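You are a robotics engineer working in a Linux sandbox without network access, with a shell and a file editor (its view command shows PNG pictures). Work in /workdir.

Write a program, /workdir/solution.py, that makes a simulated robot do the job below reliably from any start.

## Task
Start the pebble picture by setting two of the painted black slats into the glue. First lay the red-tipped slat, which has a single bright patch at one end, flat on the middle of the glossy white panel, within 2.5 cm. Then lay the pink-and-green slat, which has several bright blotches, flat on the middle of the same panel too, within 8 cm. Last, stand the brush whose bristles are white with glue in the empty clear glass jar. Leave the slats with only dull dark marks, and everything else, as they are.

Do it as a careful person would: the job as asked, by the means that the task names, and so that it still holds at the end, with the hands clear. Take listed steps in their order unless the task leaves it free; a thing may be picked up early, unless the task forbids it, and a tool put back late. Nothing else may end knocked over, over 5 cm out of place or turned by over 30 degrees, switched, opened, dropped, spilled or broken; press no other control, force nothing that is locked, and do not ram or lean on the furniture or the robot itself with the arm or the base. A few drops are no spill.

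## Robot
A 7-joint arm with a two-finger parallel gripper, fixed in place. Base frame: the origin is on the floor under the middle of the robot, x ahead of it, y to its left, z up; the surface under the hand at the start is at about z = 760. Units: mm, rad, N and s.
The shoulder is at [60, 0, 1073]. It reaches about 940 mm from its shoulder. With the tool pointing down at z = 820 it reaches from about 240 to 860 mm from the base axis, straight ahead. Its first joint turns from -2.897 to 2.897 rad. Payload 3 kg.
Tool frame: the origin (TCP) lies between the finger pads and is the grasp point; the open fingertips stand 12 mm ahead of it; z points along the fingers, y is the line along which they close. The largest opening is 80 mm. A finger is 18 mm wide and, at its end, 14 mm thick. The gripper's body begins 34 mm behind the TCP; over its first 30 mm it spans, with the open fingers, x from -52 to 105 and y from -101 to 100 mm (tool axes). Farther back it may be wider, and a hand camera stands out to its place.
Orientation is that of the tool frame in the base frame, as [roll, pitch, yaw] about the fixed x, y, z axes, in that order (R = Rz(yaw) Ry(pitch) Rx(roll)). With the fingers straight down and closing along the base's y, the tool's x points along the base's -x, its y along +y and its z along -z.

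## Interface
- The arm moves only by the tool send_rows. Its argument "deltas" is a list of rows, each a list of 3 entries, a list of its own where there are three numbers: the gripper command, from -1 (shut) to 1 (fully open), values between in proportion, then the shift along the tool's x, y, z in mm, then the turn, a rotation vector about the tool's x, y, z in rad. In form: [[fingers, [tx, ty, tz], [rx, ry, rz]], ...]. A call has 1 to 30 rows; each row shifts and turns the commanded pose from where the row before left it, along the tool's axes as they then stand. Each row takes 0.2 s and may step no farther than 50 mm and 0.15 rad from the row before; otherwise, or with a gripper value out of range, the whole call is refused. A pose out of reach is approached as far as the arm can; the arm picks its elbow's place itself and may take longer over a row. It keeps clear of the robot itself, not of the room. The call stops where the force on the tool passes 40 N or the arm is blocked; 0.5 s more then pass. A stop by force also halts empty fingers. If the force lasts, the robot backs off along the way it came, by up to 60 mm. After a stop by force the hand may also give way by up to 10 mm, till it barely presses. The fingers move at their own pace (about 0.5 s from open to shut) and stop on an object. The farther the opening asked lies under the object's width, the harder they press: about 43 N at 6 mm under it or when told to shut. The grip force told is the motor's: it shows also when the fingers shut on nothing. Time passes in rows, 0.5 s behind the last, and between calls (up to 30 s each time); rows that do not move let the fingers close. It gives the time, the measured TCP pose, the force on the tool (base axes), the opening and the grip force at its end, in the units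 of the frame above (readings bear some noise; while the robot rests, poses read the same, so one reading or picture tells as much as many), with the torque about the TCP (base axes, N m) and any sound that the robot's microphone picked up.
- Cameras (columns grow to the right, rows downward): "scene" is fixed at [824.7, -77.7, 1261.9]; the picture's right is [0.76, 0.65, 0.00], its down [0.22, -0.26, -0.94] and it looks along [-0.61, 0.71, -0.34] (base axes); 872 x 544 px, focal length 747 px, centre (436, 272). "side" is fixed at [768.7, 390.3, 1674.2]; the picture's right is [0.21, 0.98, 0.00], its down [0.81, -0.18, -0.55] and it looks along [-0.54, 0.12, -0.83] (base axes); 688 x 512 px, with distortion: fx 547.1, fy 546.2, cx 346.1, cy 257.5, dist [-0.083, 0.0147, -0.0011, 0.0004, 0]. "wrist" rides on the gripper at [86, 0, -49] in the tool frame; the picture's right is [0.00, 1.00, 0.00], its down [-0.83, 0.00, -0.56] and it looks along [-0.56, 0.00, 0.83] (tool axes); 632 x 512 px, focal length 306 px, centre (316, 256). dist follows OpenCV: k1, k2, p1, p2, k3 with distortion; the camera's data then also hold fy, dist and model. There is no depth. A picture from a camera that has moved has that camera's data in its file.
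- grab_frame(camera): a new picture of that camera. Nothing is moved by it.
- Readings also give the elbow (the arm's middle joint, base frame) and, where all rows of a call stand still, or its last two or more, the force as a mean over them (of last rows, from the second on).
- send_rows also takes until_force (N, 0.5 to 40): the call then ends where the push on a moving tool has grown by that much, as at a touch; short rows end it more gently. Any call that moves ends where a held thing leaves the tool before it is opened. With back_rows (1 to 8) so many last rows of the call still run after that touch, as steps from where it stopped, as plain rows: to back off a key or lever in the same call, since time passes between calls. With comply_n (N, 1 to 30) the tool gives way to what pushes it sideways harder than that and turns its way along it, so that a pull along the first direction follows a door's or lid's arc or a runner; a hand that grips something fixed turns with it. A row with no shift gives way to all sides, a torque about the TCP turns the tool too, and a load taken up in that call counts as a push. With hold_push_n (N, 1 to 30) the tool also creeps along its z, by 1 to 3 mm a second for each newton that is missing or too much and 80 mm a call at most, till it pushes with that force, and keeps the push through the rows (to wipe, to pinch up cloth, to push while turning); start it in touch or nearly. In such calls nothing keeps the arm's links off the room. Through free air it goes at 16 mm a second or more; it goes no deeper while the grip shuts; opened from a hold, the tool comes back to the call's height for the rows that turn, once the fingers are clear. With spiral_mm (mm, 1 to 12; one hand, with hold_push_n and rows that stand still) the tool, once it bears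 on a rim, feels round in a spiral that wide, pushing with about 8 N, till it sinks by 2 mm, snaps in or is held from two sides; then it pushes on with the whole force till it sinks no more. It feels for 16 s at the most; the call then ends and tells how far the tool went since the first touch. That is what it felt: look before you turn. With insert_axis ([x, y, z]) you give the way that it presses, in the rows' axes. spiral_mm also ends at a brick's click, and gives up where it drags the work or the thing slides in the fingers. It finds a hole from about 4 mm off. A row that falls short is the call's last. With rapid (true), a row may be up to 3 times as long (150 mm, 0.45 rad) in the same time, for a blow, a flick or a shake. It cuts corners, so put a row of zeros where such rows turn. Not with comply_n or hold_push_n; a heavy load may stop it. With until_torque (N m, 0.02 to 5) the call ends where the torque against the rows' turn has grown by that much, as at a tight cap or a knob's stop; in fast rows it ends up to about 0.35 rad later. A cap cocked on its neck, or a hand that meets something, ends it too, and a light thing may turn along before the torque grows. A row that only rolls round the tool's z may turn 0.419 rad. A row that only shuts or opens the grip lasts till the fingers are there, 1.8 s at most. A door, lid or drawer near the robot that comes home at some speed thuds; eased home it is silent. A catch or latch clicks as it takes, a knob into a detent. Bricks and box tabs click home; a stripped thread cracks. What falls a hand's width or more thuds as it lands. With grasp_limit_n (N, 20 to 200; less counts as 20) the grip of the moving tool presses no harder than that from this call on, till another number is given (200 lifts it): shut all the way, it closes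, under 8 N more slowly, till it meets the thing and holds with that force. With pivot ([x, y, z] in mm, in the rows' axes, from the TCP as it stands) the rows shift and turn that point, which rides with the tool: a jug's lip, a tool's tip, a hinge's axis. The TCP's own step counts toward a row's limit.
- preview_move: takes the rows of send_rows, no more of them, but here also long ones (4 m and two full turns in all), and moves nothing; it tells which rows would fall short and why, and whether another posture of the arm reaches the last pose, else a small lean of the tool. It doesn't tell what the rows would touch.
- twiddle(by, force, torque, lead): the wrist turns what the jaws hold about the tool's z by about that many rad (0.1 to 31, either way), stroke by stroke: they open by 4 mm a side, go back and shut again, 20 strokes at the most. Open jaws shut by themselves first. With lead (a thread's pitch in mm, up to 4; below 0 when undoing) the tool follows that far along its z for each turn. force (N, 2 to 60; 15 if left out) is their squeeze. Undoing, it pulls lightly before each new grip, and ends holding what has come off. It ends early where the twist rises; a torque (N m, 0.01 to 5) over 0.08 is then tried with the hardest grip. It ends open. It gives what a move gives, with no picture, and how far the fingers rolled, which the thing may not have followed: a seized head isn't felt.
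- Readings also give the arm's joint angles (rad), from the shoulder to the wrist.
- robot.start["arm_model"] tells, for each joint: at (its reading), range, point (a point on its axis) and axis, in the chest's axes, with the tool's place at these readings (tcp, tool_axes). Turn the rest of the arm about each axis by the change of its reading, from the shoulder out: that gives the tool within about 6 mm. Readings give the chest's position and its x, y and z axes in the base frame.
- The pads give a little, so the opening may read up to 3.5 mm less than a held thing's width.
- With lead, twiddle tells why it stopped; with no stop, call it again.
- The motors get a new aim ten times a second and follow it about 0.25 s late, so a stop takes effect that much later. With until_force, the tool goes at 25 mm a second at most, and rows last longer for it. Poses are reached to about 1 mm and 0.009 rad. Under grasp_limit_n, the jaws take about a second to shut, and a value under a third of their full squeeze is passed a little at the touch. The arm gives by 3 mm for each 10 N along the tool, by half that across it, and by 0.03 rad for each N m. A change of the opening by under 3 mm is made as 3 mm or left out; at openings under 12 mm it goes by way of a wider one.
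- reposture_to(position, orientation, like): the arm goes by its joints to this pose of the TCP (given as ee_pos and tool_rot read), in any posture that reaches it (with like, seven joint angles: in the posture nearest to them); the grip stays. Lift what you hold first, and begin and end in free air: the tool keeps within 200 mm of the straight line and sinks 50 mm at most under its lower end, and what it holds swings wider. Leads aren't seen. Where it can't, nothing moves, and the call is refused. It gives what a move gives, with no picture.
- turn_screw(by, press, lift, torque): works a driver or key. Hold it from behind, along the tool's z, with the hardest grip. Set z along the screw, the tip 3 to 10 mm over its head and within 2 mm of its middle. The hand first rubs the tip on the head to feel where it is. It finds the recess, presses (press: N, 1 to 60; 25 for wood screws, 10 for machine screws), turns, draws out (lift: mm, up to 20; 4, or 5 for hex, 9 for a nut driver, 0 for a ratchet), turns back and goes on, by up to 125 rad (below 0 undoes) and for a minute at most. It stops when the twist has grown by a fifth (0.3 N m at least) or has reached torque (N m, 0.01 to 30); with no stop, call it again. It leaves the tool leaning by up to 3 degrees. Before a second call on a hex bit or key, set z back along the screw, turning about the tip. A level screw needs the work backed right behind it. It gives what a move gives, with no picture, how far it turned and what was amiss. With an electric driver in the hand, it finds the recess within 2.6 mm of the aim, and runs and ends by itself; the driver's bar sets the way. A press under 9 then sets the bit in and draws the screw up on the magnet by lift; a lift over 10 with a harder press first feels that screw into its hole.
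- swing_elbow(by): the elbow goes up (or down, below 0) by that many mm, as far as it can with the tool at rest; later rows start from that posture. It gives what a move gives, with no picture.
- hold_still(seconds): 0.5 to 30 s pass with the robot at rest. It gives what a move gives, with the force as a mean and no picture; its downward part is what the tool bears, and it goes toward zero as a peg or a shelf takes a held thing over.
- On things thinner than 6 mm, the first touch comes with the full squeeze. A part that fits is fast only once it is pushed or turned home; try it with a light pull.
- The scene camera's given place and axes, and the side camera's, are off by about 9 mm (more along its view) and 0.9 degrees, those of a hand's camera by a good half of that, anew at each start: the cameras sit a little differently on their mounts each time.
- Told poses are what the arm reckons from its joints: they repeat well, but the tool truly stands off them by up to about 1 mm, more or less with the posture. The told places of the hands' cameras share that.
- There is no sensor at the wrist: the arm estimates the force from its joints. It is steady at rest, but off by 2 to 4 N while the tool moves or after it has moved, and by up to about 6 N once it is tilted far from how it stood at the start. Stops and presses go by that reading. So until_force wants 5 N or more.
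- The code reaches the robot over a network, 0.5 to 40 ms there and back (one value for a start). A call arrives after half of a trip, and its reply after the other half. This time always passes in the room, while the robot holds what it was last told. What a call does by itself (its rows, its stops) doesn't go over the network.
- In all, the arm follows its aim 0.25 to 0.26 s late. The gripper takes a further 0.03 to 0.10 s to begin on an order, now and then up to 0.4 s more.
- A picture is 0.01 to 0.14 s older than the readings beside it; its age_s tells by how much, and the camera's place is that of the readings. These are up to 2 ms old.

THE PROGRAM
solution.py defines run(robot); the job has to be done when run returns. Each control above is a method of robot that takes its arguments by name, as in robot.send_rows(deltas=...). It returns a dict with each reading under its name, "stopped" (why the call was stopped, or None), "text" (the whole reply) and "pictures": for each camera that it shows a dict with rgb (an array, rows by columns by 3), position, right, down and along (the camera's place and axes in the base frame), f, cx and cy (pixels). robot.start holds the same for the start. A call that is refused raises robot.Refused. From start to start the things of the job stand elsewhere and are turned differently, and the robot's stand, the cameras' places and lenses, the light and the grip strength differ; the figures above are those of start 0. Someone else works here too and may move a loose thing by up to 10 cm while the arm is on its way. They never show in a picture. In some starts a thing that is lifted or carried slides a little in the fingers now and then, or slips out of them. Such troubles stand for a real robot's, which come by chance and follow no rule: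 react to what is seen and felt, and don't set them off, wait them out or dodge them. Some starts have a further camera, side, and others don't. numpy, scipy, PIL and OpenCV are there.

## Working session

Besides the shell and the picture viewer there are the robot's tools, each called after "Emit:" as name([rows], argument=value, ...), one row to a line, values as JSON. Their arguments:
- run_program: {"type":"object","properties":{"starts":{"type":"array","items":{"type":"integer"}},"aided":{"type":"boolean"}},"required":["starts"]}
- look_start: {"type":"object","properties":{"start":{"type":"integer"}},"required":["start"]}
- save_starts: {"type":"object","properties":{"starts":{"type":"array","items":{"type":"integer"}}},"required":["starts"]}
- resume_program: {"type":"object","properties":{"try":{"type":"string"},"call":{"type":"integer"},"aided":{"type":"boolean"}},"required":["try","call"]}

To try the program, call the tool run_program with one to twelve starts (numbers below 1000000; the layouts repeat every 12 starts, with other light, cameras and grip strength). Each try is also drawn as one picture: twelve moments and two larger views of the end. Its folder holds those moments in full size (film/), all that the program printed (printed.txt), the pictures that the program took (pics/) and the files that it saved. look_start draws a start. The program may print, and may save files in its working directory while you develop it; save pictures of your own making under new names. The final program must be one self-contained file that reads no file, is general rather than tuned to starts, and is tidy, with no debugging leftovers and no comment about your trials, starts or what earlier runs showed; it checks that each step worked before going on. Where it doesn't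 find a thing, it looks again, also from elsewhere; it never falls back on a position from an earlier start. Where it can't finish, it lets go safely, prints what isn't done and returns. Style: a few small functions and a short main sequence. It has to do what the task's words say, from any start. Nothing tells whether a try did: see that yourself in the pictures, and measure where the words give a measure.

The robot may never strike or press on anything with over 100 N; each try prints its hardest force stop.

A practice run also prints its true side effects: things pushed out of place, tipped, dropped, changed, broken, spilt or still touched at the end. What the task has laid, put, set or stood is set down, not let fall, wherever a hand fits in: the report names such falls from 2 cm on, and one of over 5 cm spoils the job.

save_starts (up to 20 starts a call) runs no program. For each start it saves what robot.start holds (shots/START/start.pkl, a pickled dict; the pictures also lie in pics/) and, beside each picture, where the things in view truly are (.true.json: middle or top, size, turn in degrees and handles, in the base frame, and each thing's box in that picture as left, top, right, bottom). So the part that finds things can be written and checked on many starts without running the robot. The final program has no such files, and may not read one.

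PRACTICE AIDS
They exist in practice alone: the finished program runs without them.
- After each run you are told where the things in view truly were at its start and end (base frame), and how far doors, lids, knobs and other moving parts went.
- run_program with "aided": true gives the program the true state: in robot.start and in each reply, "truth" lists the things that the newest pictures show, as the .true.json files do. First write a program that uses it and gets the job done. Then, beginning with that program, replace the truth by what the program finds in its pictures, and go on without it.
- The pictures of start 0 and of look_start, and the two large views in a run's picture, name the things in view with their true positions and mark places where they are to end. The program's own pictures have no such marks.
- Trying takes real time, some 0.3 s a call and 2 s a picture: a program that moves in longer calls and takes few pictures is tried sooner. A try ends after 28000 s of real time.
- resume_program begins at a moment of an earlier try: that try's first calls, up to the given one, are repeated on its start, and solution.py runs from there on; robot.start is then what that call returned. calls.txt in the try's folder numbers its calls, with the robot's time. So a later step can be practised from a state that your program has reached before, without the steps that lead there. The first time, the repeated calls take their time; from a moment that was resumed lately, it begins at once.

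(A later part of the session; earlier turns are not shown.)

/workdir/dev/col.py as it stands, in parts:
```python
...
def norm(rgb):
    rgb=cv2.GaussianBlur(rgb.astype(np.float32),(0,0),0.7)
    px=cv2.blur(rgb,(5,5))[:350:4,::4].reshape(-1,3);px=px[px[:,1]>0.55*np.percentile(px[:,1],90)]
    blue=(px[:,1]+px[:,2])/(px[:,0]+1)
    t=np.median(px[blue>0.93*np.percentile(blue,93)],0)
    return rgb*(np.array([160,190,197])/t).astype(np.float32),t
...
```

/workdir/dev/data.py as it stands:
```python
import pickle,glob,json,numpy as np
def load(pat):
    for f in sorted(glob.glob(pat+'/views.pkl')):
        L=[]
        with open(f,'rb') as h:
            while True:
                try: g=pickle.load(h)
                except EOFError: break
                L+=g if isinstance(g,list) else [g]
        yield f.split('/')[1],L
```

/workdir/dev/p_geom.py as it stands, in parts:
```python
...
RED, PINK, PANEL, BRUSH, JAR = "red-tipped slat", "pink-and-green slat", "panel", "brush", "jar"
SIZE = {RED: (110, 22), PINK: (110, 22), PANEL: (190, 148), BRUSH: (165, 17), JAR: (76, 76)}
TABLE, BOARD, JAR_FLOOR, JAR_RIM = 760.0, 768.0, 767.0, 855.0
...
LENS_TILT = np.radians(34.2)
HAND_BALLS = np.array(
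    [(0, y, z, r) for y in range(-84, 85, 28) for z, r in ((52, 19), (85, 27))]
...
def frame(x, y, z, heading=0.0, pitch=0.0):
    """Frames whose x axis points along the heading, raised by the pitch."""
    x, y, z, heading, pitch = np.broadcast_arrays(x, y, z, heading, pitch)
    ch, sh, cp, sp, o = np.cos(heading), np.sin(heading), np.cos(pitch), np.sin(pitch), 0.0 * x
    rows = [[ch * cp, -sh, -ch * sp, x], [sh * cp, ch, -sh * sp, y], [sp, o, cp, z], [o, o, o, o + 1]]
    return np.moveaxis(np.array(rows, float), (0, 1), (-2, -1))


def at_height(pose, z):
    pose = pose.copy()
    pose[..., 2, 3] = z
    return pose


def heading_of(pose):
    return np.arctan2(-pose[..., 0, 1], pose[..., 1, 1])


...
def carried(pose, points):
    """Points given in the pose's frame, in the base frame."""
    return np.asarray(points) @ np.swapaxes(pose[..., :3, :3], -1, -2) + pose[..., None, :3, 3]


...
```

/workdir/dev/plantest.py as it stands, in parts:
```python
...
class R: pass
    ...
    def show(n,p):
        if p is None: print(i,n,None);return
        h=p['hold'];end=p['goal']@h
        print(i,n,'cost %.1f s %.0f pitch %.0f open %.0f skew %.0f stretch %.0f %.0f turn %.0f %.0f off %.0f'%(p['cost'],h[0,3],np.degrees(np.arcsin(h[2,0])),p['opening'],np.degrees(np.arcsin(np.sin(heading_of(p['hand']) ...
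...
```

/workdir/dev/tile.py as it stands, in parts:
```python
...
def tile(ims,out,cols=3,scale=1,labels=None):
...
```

View /tmp/a.png

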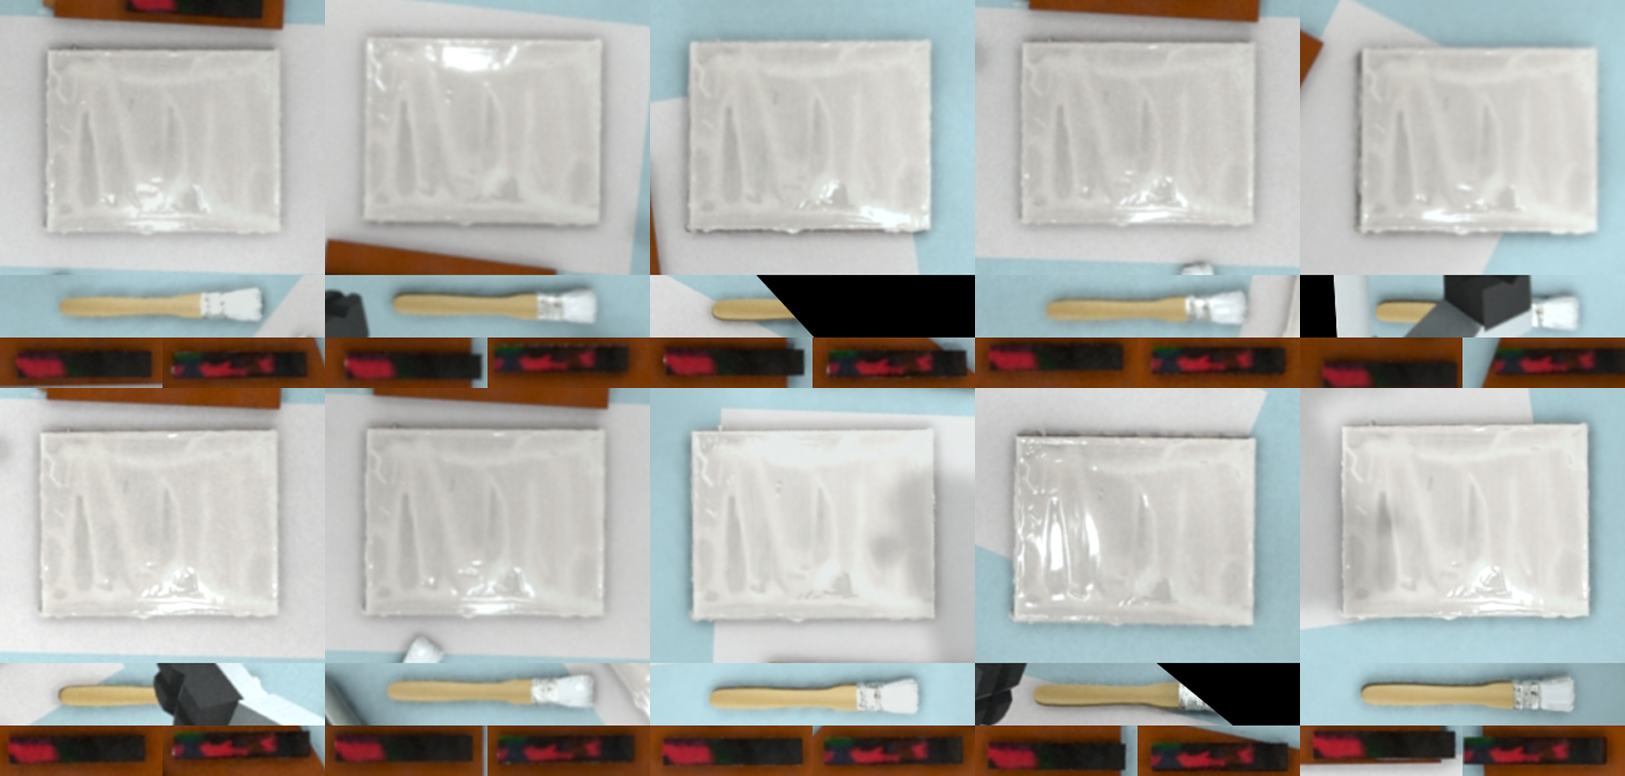

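```bash
cd /workdir; cat > dev/p_see.py <<'E'


# ---------------------------------------------------------------- pictures

def ramp(value, none, full):
    return np.clip((value - none) / (full - none), 0, 1).astype(np.float32)


def balanced(rgb):
    """The picture with its colours scaled so that the table top has a standard blue."""
    rgb = cv2.GaussianBlur(rgb.astype(np.float32), (0, 0), 0.7)
    pixels = cv2.blur(rgb, (5, 5))[:340:4, ::4].reshape(-1, 3)
    pixels = pixels[pixels[:, 1] > 0.55 * np.percentile(pixels[:, 1], 90)]
    blueness = (pixels[:, 1] + pixels[:, 2]) / (pixels[:, 0] + 1)
    table = np.median(pixels[blueness > 0.93 * np.percentile(blueness, 93)], 0)
    return rgb * (TABLE_COLOUR / table).astype(np.float32)


def colours(rgb):
    """For each pixel, from 0 to 1, how much it looks like each material."""
    r, g, b = np.moveaxis(rgb + 1, -1, 0)
    brown = ramp((g - b) / (r + 15), 0.06, 0.22) * ramp(r - g, 5, 25)
    return dict(
        brown=brown * ramp(g / r, 0.75, 0.65),
        paint=ramp(g, 115, 60) * (1 - brown),
        bright=ramp(r - g, 68, 92) * ramp(g / r, 0.5, 0.4) * (1 - brown),
        wood=ramp(b / r, 0.86, 0.72) * ramp(g / r, 0.72, 0.8) * ramp(r, 80, 110),
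        white=ramp(r, 168, 190) * ramp(b / r, 0.82, 0.9) * ramp(b / r, 1.17, 1.1),
        table=ramp(b / r, 1.1, 1.15) * ramp(b / r, 1.45, 1.35) * ramp(g, 85, 110))


def lens_shift(views):
    """How far the hand camera sits from its told place, judged by where the open finger pads show."""
    darkest = np.max([view.rgb.mean(-1) for view in views], 0)
    mask = cv2.morphologyEx((darkest < 95).astype(np.uint8), cv2.MORPH_OPEN, np.ones((7, 7), np.uint8))
    _, _, stats, middles = cv2.connectedComponentsWithStats(mask)
    view, rays, pads = views[0], [], carried(views[0].hand, [PAD * (1, side, 1) for side in (-1, 1)])
    for expected in np.transpose(view.pixels(pads)):
        fitting = (np.abs(stats[:, cv2.CC_STAT_AREA] / PAD_AREA - 1) < 0.4)
        misses = np.where(fitting, np.linalg.norm(middles - expected, axis=1), np.inf)
        if misses.min() > 60:
            return None
        rays.append(view.ray(*middles[np.argmin(misses)]))
    across = [np.eye(3) - np.outer(ray, ray) for ray in rays]
    lens = np.linalg.solve(sum(across), across[0] @ pads[0] + across[1] @ pads[1])
    return (lens - view.told_place) @ view.hand[:3, :3]


class View:
    """A picture of the hand camera, with the means to look at a level plane through it."""

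    def __init__(self, picture, hand, opening, shift, load=None):
        self.rgb, self.hand = balanced(picture["rgb"]), hand
        self.axes = np.array([picture["right"], picture["down"], picture["along"]])
        self.f, self.centre = picture["f"], np.array([picture["cx"], picture["cy"]]) - 0.5
        self.told_place = np.array(picture["position"])
        self.place = self.told_place + hand[:3, :3] @ shift
        self.open_sight = np.ones(self.rgb.shape[:2], np.float32)
        fingers = [(FINGER + (0, opening / 2, 0)) * (1, side, 1) for side in (-1, 1)]
        for corners in fingers + ([] if load is None else [load]):
            outline = cv2.convexHull(np.transpose(self.pixels(carried(hand, corners))).astype(np.int32).copy())
            cv2.fillConvexPoly(self.open_sight, outline, 0)

    def pixels(self, points):
        right, down, depth = np.moveaxis((points - self.place) @ self.axes.T, -1, 0)
        depth = np.maximum(depth, 1)
        return self.f * right / depth + self.centre[0], self.f * down / depth + self.centre[1]

    def ray(self, column, row):
        ray = np.r_[((column, row) - self.centre) / self.f, 1] @ self.axes
        return ray / np.linalg.norm(ray)

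    def sample(self, layer, points):
        """Values of a picture-sized layer at a 2-d array of points; zero outside the picture."""
        return cv2.remap(layer, *(np.float32(c) for c in self.pixels(points)), cv2.INTER_LINEAR)

    def flat(self, pose, half_length, half_width, step):
        """The plane of a pose as seen from straight above: its materials, its light and what is in sight."""
        x, y = np.meshgrid(np.arange(-half_length, half_length + 0.01, step),
                           np.arange(-half_width, half_width + 0.01, step))
        points = carried(pose, np.stack([x, y, 0 * x], -1))
        blur = 0.4 * step * self.f / abs(self.place[2] - pose[2, 3])
        rgb = self.sample(cv2.GaussianBlur(self.rgb, (0, 0), blur), points)
        seen = np.float32(self.sample(self.open_sight, points) > 0.99)
        layers = {name: layer * seen for name, layer in colours(rgb).items()}
        grey, well_seen = rgb.mean(-1) + 1, ndimage.minimum_filter(seen, int(10 / step) | 1)
        smooth = cv2.GaussianBlur(grey, (0, 0), 4 / step)
        filled = ndimage.grey_closing(grey, int(12 / step) | 1)
        return dict(layers, seen=seen, grey=grey, x=x, y=y,
                    relief=np.clip((grey / smooth - 1) / 0.035, -1, 1) * well_seen,
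                    line=ramp(grey / filled, 0.93, 0.7) * seen)


# ---------------------------------------------------------------- finding things

def zone(distance, low, high):
    """Weights that sum to one where a distance lies between two bounds."""
    weights = ramp(distance, low - 1, low + 1) * ramp(distance, high + 1, high - 1)
    return weights / weights.sum()


def box(x, y, left, right, half_width):
    return np.maximum(np.maximum(left - x, x - right), np.abs(y) - half_width)


def slat_pattern(x, y):
    edge = box(x, y, -55, 55, 11)
    ends = np.where(np.abs(y) < 10, edge, 99)
    return {"paint": 0.75 * (zone(edge, -99, -1) - zone(edge, 1, 6)) + 0.25 * (zone(ends, -9, -1) - zone(
        np.where(np.abs(x) > 50, ends, 99), 1, 7))}


def brush_pattern(x, y):
    handle, head = box(x, y, -82, 33, 7.5 + 2.5 * ramp(x, 0, 15)), box(x, y, 34, 81, 11)
    return {"wood": 0.8 * (zone(handle, -99, -1) - zone(handle, 1.5, 9)) - 0.5 * zone(head, -99, 0),
            "white": 0.1 * zone(head, -99, -2),
            "relief": 0.1 * (zone(head, -4, -1) - zone(np.where(x > 38, head, 99), 1.5, 4))}


def panel_pattern(x, y):
    edge = box(x, y, -94, 94, 73.5)
    return {"relief": 0.4 * (zone(edge, -4.5, -1) - zone(edge, 1, 4.5)), "white": 0.2 * zone(edge, -99, -3)}


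def jar_pattern(x, y):
    radius = np.hypot(x, y)
    return {"line": zone(radius, 34.5, 37.5) - 0.5 * zone(radius, 40, 45) - 0.3 * zone(radius, -9, 31)}


# For each thing: its pattern, the height where it is seen, the range and step of its turn, the least score.
PATTERNS = {RED: (slat_pattern, BOARD + 5, 180, 7.5, 0.6), PINK: (slat_pattern, BOARD + 5, 180, 7.5, 0.6),
            BRUSH: (brush_pattern, TABLE + 6, 360, 6, 0.55), PANEL: (panel_pattern, BOARD, 180, 3, 0.6),
            JAR: (jar_pattern, JAR_RIM - 1, 1, 360, 0.4)}


def matches(view, name, centre, reach, step, turns, floor):
    """Places within reach of a centre where a thing's pattern fits, as (score, pose), the best first."""
    pattern, height = PATTERNS[name][:2]
    half = step * np.ceil((np.hypot(*SIZE[name]) / 2 + 10) / step)
    reach = step * np.ceil(reach / step)
    layers = view.flat(frame(*centre, height), reach + half, reach + half, step)
    x, y = np.meshgrid(*[np.arange(-half, half + 0.01, step, dtype=np.float32)] * 2)
    scores = []
    for turn in turns:
        weights = pattern(x * np.cos(turn) + y * np.sin(turn), y * np.cos(turn) - x * np.sin(turn))
        scores.append(sum(cv2.matchTemplate(layers[k], w, cv2.TM_CCORR) for k, w in weights.items()))
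    score, best_turn = np.max(scores, 0), np.argmax(scores, 0)
    peaks = np.argwhere((score > floor) & (score == ndimage.maximum_filter(score, int(30 / step) | 1)))
    found = [(score[j, i], frame(centre[0] + i * step - reach, centre[1] + j * step - reach, height,
                                 turns[best_turn[j, i]])) for j, i in peaks]
    return sorted(found, key=lambda match: -match[0])


def is_genuine(view, name, pose):
    """Whether a match has the marks that tell this thing from others of its shape."""
    length, width = SIZE[name]
    inside = view.flat(pose, length / 2 - 3, width / 2 - 3, 1.0)
    seen = inside["seen"] > 0
    if name == JAR:
        middle = seen & (np.hypot(inside["x"], inside["y"]) < 30)
        return middle.sum() > 600 and (inside["table"] + inside["white"] + inside["wood"])[middle].mean() > 0.5
    if name == PANEL:
        return seen.mean() > 0.7 and np.median(inside["grey"][seen]) > 180
    if seen.mean() < 0.95:
        return False
    if name == BRUSH:
        bristles = inside["x"] > 58
        return inside["wood"][bristles].mean() < 0.1 and inside["white"][bristles].mean() > 0.3
    bright = inside["bright"]
    at_one_end = abs(np.sum(bright * inside["x"])) > 22 * bright.sum()
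    return bright.mean() > 0.05 and at_one_end == (name == RED)


def detect(view, name, centre, reach):
    """The pose of a thing within reach of a centre, or None."""
    span, spacing, least = PATTERNS[name][2:]
    for _, rough in matches(view, name, centre, reach, 2.5, np.radians(np.arange(0, span, spacing)), least - 0.15)[:8]:
        turns = heading_of(rough) + np.radians(np.linspace(-spacing, spacing, 15) if span > 1 else [0])
        for _, pose in matches(view, name, rough[:2, 3], 6, 0.8, turns, least)[:1]:
            if is_genuine(view, name, pose):
                return at_height(pose, TABLE if name in (BRUSH, JAR) else BOARD)
    return None
E
python3 - <<'E'
s=open('/workdir/dev/p_geom.py').read()
s=s.replace('HAND_BALLS = np','''TABLE_COLOUR = np.array([160.0, 190.0, 197.0])
PAD, PAD_AREA = np.array([3.0, 44.5, 0.0]), 3600
FINGER = np.array([(x, y, z) for x in (-13, 13) for y, z in ((-2, -14), (17, -14), (-2, 10), (32, 25), (32, 40), (2, 40))])
HAND_BALLS = np''')
open('/workdir/dev/p_geom.py','w').write(s)
E
cat > dev/cal.py <<'E'
import sys;sys.path[:0]=['.','dev']
from data import *;from tile import tile
exec(open('dev/p_geom.py').read()+open('dev/p_see.py').read())
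ims=[]
for name,L in load('runs/007*'):
    V=[View(g['pictures']['wrist'],g['pose'],g['opening'],np.zeros(3)) for g in L[:3]]
    d=np.max([v.rgb.mean(-1) for v in V],0)
    mask=cv2.morphologyEx((d<95).astype(np.uint8),cv2.MORPH_OPEN,np.ones((7,7),np.uint8))
    _,_,st,mid=cv2.connectedComponentsWithStats(mask)
    s=lens_shift(V);print(name,st[1:,4],mid[1:].round(1).tolist(),None if s is None else s.round(1),((V[0].told_place-V[0].hand[:3,3])@V[0].hand[:3,:3]).round(1))
    v=View(L[0]['pictures']['wrist'],L[0]['pose'],80,s if s is not None else np.zeros(3))
    im=np.dstack([d]*3);im[mask>0,0]=200;im[v.open_sight==0,2]+=60;ims.append(im[320:])
tile(ims,'/tmp/a.png',4,.6)
E
python3 dev/cal.py
```

```text
007_start24 [3103 3012] [[455.1, 382.9], [180.2, 384.2]] [6.5 0.4 9.7] [86.5  0.4 49. ]
007_start26 [3221 3401] [[173.8, 375.7], [459.4, 377.3]] [1.6 0.7 9.3] [86.2 -0.4 48.6]
007_start27 [4187 4013] [[148.7, 393.1], [457.8, 395.9]] [-0.5 -4.4  1. ] [86.2  0.8 49.4]
007_start28 [3087 2968] [[454.1, 379.9], [180.6, 381.8]] [6.7 0.4 9.5] [86.   0.1 50. ]
007_start29 [2783 3191   75] [[196.7, 364.2], [469.7, 365.6], [532.0, 446.0]] [ 1.5  5.6 14.1] [87.1  0.  48.5]
007_start30 [3551 3440] [[467.3, 401.9], [177.3, 408.0]] [7.9 3.4 2.1] [85.8 -1.  49.7]
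007_start31 [3949 3841] [[467.1, 400.2], [165.0, 400.5]] [ 3.  -0.2  1.3] [86.1  0.3 49.2]
007_start32 [4245 4163] [[471.8, 403.3], [159.4, 403.6]] [ 1.1 -0.4 -1.4] [85.9  0.4 49.8]
007_start33 [3572 4066   49  626] [[185.3, 392.0], [483.5, 394.6], [319.0, 426.0], [574.3, 478.1]] [2.4 4.7 2.9] [86.2  1.  49.4]
007_start34 [4987 4808] [[142.6, 404.6], [472.4, 405.6]] [-4.  -2.2 -2.9] [86.8  0.2 48.6]
```

View /tmp/a.png

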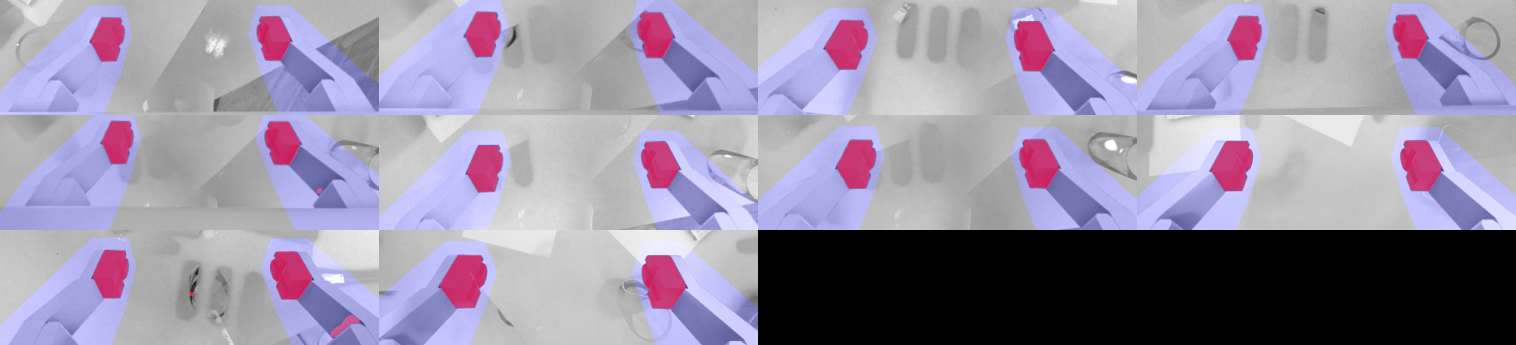

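```bash
cd /workdir/dev; wc -l *.py; cat p_geom.py p_plan.py
```

```text
   13 cal.py
   27 col.py
   10 data.py
   50 exp1.py
   14 exp2.py
   23 exp3.py
   35 h_aided.py
   23 h_trace.py
   22 handgeo.py
  175 p_geom.py
  141 p_job.py
  125 p_plan.py
  182 p_see.py
   13 plantest.py
   14 tile.py
  867 total
"""Lay two painted slats in the glue, then stand the glue brush in the jar.

Frames are 4x4 matrices in the base frame. A thing's frame lies on its support, with x along
its length. The hand's frame lies at the TCP, with x to the camera side and z to the wrist.
"""
import itertools

import cv2
import numpy as np
from scipy import ndimage, optimize
from scipy.spatial.transform import Rotation

RED, PINK, PANEL, BRUSH, JAR = "red-tipped slat", "pink-and-green slat", "panel", "brush", "jar"
SIZE = {RED: (110, 22), PINK: (110, 22), PANEL: (190, 148), BRUSH: (165, 17), JAR: (76, 76)}
TABLE, BOARD, JAR_FLOOR, JAR_RIM = 760.0, 768.0, 767.0, 855.0
HOVER = 890.0
SHOULDER = np.array([60.0, 0.0, 1073.0])
MAX_STRETCH = 714.0
TOOL_AXES = np.diag([1.0, -1.0, -1.0])
LENS = np.array([86.0, 0.0, 49.0])
LENS_TILT = np.radians(34.2)
TABLE_COLOUR = np.array([160.0, 190.0, 197.0])
PAD, PAD_AREA = np.array([3.0, 44.5, 0.0]), 3600
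FINGER = np.array([(x, y, z) for x in (-13, 13) for y, z in ((-2, -14), (17, -14), (-2, 10), (32, 25), (32, 40), (2, 40))])
HAND_BALLS = np.array(
    [(0, y, z, r) for y in range(-84, 85, 28) for z, r in ((52, 19), (85, 27))]
    + [(-40, y, z, 15) for y in (-12, 12) for z in (65, 85)]
    + [(94, 0, 75, 24), (55, 0, 95, 12), (0, 0, 145, 52), (0, 0, 210, 55)], float)


class Setback(Exception):
    """A step did not work and has to be begun again."""


# ---------------------------------------------------------------- geometry

def frame(x, y, z, heading=0.0, pitch=0.0):
    """Frames whose x axis points along the heading, raised by the pitch."""
    x, y, z, heading, pitch = np.broadcast_arrays(x, y, z, heading, pitch)
    ch, sh, cp, sp, o = np.cos(heading), np.sin(heading), np.cos(pitch), np.sin(pitch), 0.0 * x
    rows = [[ch * cp, -sh, -ch * sp, x], [sh * cp, ch, -sh * sp, y], [sp, o, cp, z], [o, o, o, o + 1]]
    return np.moveaxis(np.array(rows, float), (0, 1), (-2, -1))


def at_height(pose, z):
    pose = pose.copy()
    pose[..., 2, 3] = z
    return pose


def heading_of(pose):
    return np.arctan2(-pose[..., 0, 1], pose[..., 1, 1])


def apart(a, b):
    return np.linalg.norm(a[..., :2, 3] - b[..., :2, 3], axis=-1)


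def carried(pose, points):
    """Points given in the pose's frame, in the base frame."""
    return np.asarray(points) @ np.swapaxes(pose[..., :3, :3], -1, -2) + pose[..., None, :3, 3]


def outside(points, pose, size):
    """Signed distance, seen from above, of points from a rectangle."""
    over = np.abs((points[..., :2] - pose[:2, 3]) @ pose[:2, :2]) - np.array(size) / 2
    return np.linalg.norm(np.maximum(over, 0), axis=-1) + np.minimum(over.max(-1), 0)


def to_polar(pose):
    """Bearing, radius, height, wrist turn (unwrapped over the last joint's range) and pitch."""
    x, y, z = np.moveaxis(pose[..., :3, 3] - SHOULDER * [1, 1, 0], -1, 0)
    bearing = np.arctan2(y, x)
    turn = (heading_of(pose) - bearing - np.pi / 4) % (2 * np.pi) + np.pi / 4
    return np.stack([bearing, np.hypot(x, y), z, turn, np.arcsin(pose[..., 2, 0])], -1)


def from_polar(polar):
    bearing, radius, z, turn, pitch = np.moveaxis(np.asarray(polar, float), -1, 0)
    x, y = SHOULDER[0] + radius * np.cos(bearing), SHOULDER[1] + radius * np.sin(bearing)
    return frame(x, y, z, bearing + turn, pitch)


def wrist_of(hand):
    """Where the wrist joint stands when the arm reaches for the hand's pose."""
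    axis = hand[..., :3, 2]
    back = hand[..., :3, 3] + 207 * axis
    inward = SHOULDER - back
    inward = inward - axis * np.sum(inward * axis, -1, keepdims=True)
    return back + 88 * inward / np.linalg.norm(inward, axis=-1, keepdims=True)


def stretch(hand):
    return np.linalg.norm(wrist_of(hand) - SHOULDER, axis=-1)


def route(start, end, step=35.0):
    """Poses from start to end round the shoulder, drawn in where they would be out of reach."""
    a, b = to_polar(start), to_polar(end)
    d = b - a
    length = np.linalg.norm([d[0] * max(a[1], b[1]), d[1], d[2]])
    count = int(max(length / step, np.hypot(d[0] + d[3], d[4]) / 0.11)) + 1
    polar = np.linspace(a, b, count + 1)[1:]
    limit = max(MAX_STRETCH - 15, stretch(start), stretch(end)) + 1
    for _ in range(5):
        polar[:, 1] -= np.maximum(stretch(from_polar(polar)) - limit, 0)
    return from_polar(polar)


# ---------------------------------------------------------------- the arm

class Arm:
    def __init__(self, robot):
        self.robot, self.reading = robot, robot.start
        self.opening, self.holding = 80.0, False

    @property
    def pose(self):
        pose = np.eye(4)
        pose[:3, :3] = Rotation.from_euler("xyz", self.reading["tool_rot"]).as_matrix() @ TOOL_AXES
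        pose[:3, 3] = self.reading["ee_pos"]
        return pose

    def follow(self, poses, **options):
        """Send the hand through the poses; tell whether it was stopped on the way."""
        rows, last = [], self.pose
        for pose in poses:
            step = np.linalg.inv(last) @ pose
            shift, turn = TOOL_AXES @ step[:3, 3], TOOL_AXES @ Rotation.from_matrix(step[:3, :3]).as_rotvec()
            parts = int(max(np.linalg.norm(shift) / 49, np.linalg.norm(turn) / 0.145)) + 1
            rows += [[self.opening / 40 - 1, list(shift / parts), list(turn / parts)]] * parts
            last = pose
        for first in range(0, len(rows), 30):
            self.reading = self.robot.send_rows(deltas=rows[first:first + 30], **options)
            if self.holding and self.reading["gripper_width"] < 6:
                self.holding = False
                raise Setback("it slipped out of the fingers")
            if self.reading["stopped"]:
                return True
        return False

    def move(self, goal, step=35.0, within=5.0):
        """Move through free air and end within so many mm of the goal."""
        for _ in range(3):
            if self.follow(route(self.pose, goal, step), **({} if step > 20 else {"until_force": 10})):
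                raise Setback("the hand was stopped: " + self.reading["stopped"])
            error = np.linalg.inv(self.pose) @ goal
            miss = np.linalg.norm(error[:3, 3]) + 60 * Rotation.from_matrix(error[:3, :3]).magnitude()
            if miss < within:
                return
        if miss > within + 6:
            raise Setback("a pose was out of reach")

    def rise(self, z=HOVER):
        if self.pose[2, 3] < z - 4:
            self.move(at_height(self.pose, z))

    def travel(self, goal, z=HOVER):
        """Go up, across at a height of z or more, and down to the goal."""
        self.rise(z)
        if goal[2, 3] < z:
            self.move(at_height(goal, z))
        self.move(goal)

    def touch(self, goal, beyond):
        """Feel slowly down to the goal or a little beyond; tell how far above it the touch came."""
        deep = at_height(goal, goal[2, 3] - beyond)
        if not self.follow(route(self.pose, deep, 2.5), until_force=6):
            return None
        return self.pose[2, 3] - goal[2, 3]

    def fingers(self, opening):
        self.opening, self.holding = opening, False
        self.reading = self.robot.send_rows(deltas=[[opening / 40 - 1, [0, 0, 0], [0, 0, 0]]] * 3)
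        return self.reading["gripper_width"]


# ---------------------------------------------------------------- planning

def jar_gap(hands, jar):
    """Least distance of the hand and the forearm from the jar."""
    wrist = wrist_of(hands)[..., None, :]
    forearm = wrist + (SHOULDER + [0, 0, 150] - wrist) * [[0], [0.1], [0.2], [0.3]]
    balls = np.concatenate([carried(hands, HAND_BALLS[:, :3]), forearm], -2)
    beside = np.linalg.norm(balls[..., :2] - jar[:2, 3], axis=-1) - SIZE[JAR][0] / 2
    gap = np.hypot(np.maximum(beside, 0), np.maximum(balls[..., 2] - JAR_RIM, 0))
    return (gap - np.r_[HAND_BALLS[:, 3], [65] * 4]).min(-1)


def pose_cost(hands, eye):
    """How awkward poses of the hand are; infinite when out of reach or in a collision."""
    reach = np.maximum(stretch(hands), stretch(at_height(hands, np.maximum(hands[..., 2, 3], HOVER))))
    turn = np.degrees(to_polar(hands)[..., 3])
    gap = jar_gap(hands, eye.things[JAR])
    cost = (np.maximum(reach - 680, 0) ** 2 / 250 + np.maximum(420 - reach, 0) / 30
            + np.maximum(np.abs(turn - 225) - 135, 0) / 8 + np.maximum(35 - gap, 0) / 4
            + 40 * eye.clutter(carried(hands, HAND_BALLS[:, :3] - HAND_BALLS[:, 3:] * [0, 0, 1])).mean(-1))
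    fine = (reach < MAX_STRETCH) & (reach > 330) & (np.abs(turn - 225) < 158) & (gap > 10)
    return np.where(fine, cost, np.inf)


def finger_room(hands, opening, obstacles):
    """Least distance of the opened fingertips from flat things beside them."""
    room = np.full(len(hands), 50.0)
    corners = np.array([(x, side * y, -8) for x in (-10, 0, 10) for y in (0, 14) for side in (-1, 1)], float)
    sides = np.tile([(0, -0.5, 0), (0, 0.5, 0)], (6, 1))
    tips = carried(hands, corners + opening[:, None, None] * sides)
    for pose, size in obstacles:
        room = np.minimum(room, outside(tips, pose, size).min(-1))
    return room


def grasps(eye, name, offsets, pitches, skews):
    """Ways to take a flat thing: the hand's pose in the thing's frame and in the base frame,
    the opening and a cost. In a skew grasp the closing jaws turn the thing into line."""
    thing, width = eye.things[name], SIZE[name][1]
    offset, side, pitch, skew = np.array(list(itertools.product(offsets, (0, 180), pitches, skews)), float).T
    side, pitch, skew = np.radians([side, pitch, skew])
    height = 12 * np.cos(pitch) + 9 * np.abs(np.sin(pitch)) + TIP_GAP
    holds, hands = frame(offset, 0, height, side, pitch), thing @ frame(offset, 0, height, side + skew, pitch)
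    snug = width / np.cos(skew) + 18 * np.abs(np.tan(skew))
    others = [(pose, SIZE[other]) for other, pose in eye.things.items() if other != name
              and outside(thing[:3, 3], pose, SIZE[other]) > 0]
    room = finger_room(hands, snug, others)
    cost = (pose_cost(hands, eye) + np.maximum(14 - room, 0) ** 2 / 12 + 12 * np.abs(skew)
            + 4 * np.maximum(-pitch, 0) + 3 * np.maximum(np.abs(pitch) - 0.53, 0) * 3)
    for failed in eye.failed_grasps:
        cost += 10 * (apart(hands, failed) < 12)
    return holds, hands, np.minimum(snug + np.clip(room, 3, 16), 80), cost


def best_transfer(eye, holds, hands, openings, costs, goals, goal_costs):
    """The cheapest pair of a grasp and a goal, as a dict, or None."""
    usable = np.argsort(costs)[:np.isfinite(costs).sum()]
    best = None
    for i in usable:
        if best and costs[i] + goal_costs.min() > best["cost"]:
            break
        ends = goals @ holds[i]
        turning = np.abs(to_polar(ends)[:, 3] - to_polar(hands[i])[3])
        total = costs[i] + goal_costs + pose_cost(ends, eye) + 0.4 * turning
        j = np.argmin(total)
        if total[j] < (best["cost"] if best else np.inf):
            best = dict(cost=total[j], hold=holds[i], hand=hands[i], opening=openings[i], goal=goals[j])
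    return best


def slat_goals(eye, name):
    """Places for a slat on the panel, with costs: its middle, or beside the slat that is there."""
    panel = eye.things[PANEL]
    if name == RED:
        inward = to_polar(panel)[0] + np.pi
        back, turn = np.array(list(itertools.product((0, 6, 12), np.radians(np.arange(0, 360, 10))))).T
        goals = frame(panel[0, 3] + back * np.cos(inward), panel[1, 3] + back * np.sin(inward), BOARD,
                      heading_of(panel) + turn)
        return goals, back / 2 + np.abs(np.sin(2 * turn)) + 0.3 * np.abs(np.cos(turn))
    along, across, turn = np.array(list(itertools.product(range(-30, 31, 10), (-46, 46), (0, np.pi)))).T
    goals = at_height(eye.things[RED], BOARD) @ frame(along, across, 0, turn)
    corners = carried(goals, [(x, y, 0) for x in (-55, 55) for y in (-11, 11)])
    overhang = np.maximum(outside(corners, panel, SIZE[PANEL]).max(-1) + 5, 0)
    return goals, np.where(apart(goals, panel) < 72, apart(goals, panel) / 10 + overhang / 2, np.inf)


def slat_plan(eye, name):
    holds, hands, openings, costs = grasps(eye, name, range(-40, 41, 10), (-15, 0, 10, 20, 30, 36), (0, -20, 20, -40, 40))
    costs += (holds[:, 0, 3] / 30) ** 2 + 3 * np.abs(holds[:, 2, 0])
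    return best_transfer(eye, holds, hands, openings, costs, *slat_goals(eye, name))


def jar_goals(eye):
    """Poses of the brush leaning in the jar, bristles on its floor, with costs."""
    heading = np.radians(np.arange(0, 360, 10))
    tip = frame(*eye.things[JAR][:2, 3], JAR_FLOOR, heading) @ frame(TIP_OFFSET, 0, 0, 0, LEAN - np.pi / 2)
    return tip @ frame(-SIZE[BRUSH][0] / 2, 0, -4.5), np.zeros(len(heading))


def brush_plan(eye):
    """Take the brush by the end of its handle, the fingers leaning to the bristles, for the jar."""
    holds, hands, openings, costs = grasps(eye, BRUSH, (-62, -54, -46), (15, 22, 30), (0,))
    costs += np.where(holds[:, 0, 0] > 0, np.abs(holds[:, 0, 3] + 58) / 8 + 6 * (0.5 - holds[:, 2, 0]), np.inf)
    return best_transfer(eye, holds, hands, openings, costs, *jar_goals(eye))


def parking_plan(eye):
    """Take the brush any way that works and lay it on a free spot, its handle to the robot."""
    brush = eye.things[BRUSH]
    bearing, radius, turn = np.array(list(itertools.product(
        to_polar(brush)[0] + np.arange(-0.6, 0.61, 0.06), range(520, 761, 30), (-0.9, -0.6, -0.3, 0)))).T
    goals = from_polar(np.stack([bearing, radius, TABLE + 0 * turn, turn, 0 * turn], -1))
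    ground = carried(goals, [(x, y, 0) for x in range(-100, 101, 20) for y in (-30, 0, 30)])
    taken = eye.clutter(ground).any(-1)
    for name in (PANEL, JAR, RED, PINK):
        taken |= outside(ground, eye.things[name], SIZE[name]).min(-1) < 10
    goal_costs = apart(goals, brush) / 60 + pose_cost(goals @ frame(-54, 0, 16, 0, 0.5), eye)
    free = ~taken & np.isfinite(goal_costs)
    if not free.any():
        return None
    holds, hands, openings, costs = grasps(eye, BRUSH, range(-45, 31, 15), (-15, 0, 15, 30, 36), (0, -20, 20, -40, 40, -55, 55))
    costs += (holds[:, 0, 3] / 30) ** 2 + 3 * np.abs(holds[:, 2, 0])
    return best_transfer(eye, holds, hands, openings, costs, goals[free], goal_costs[free])
```

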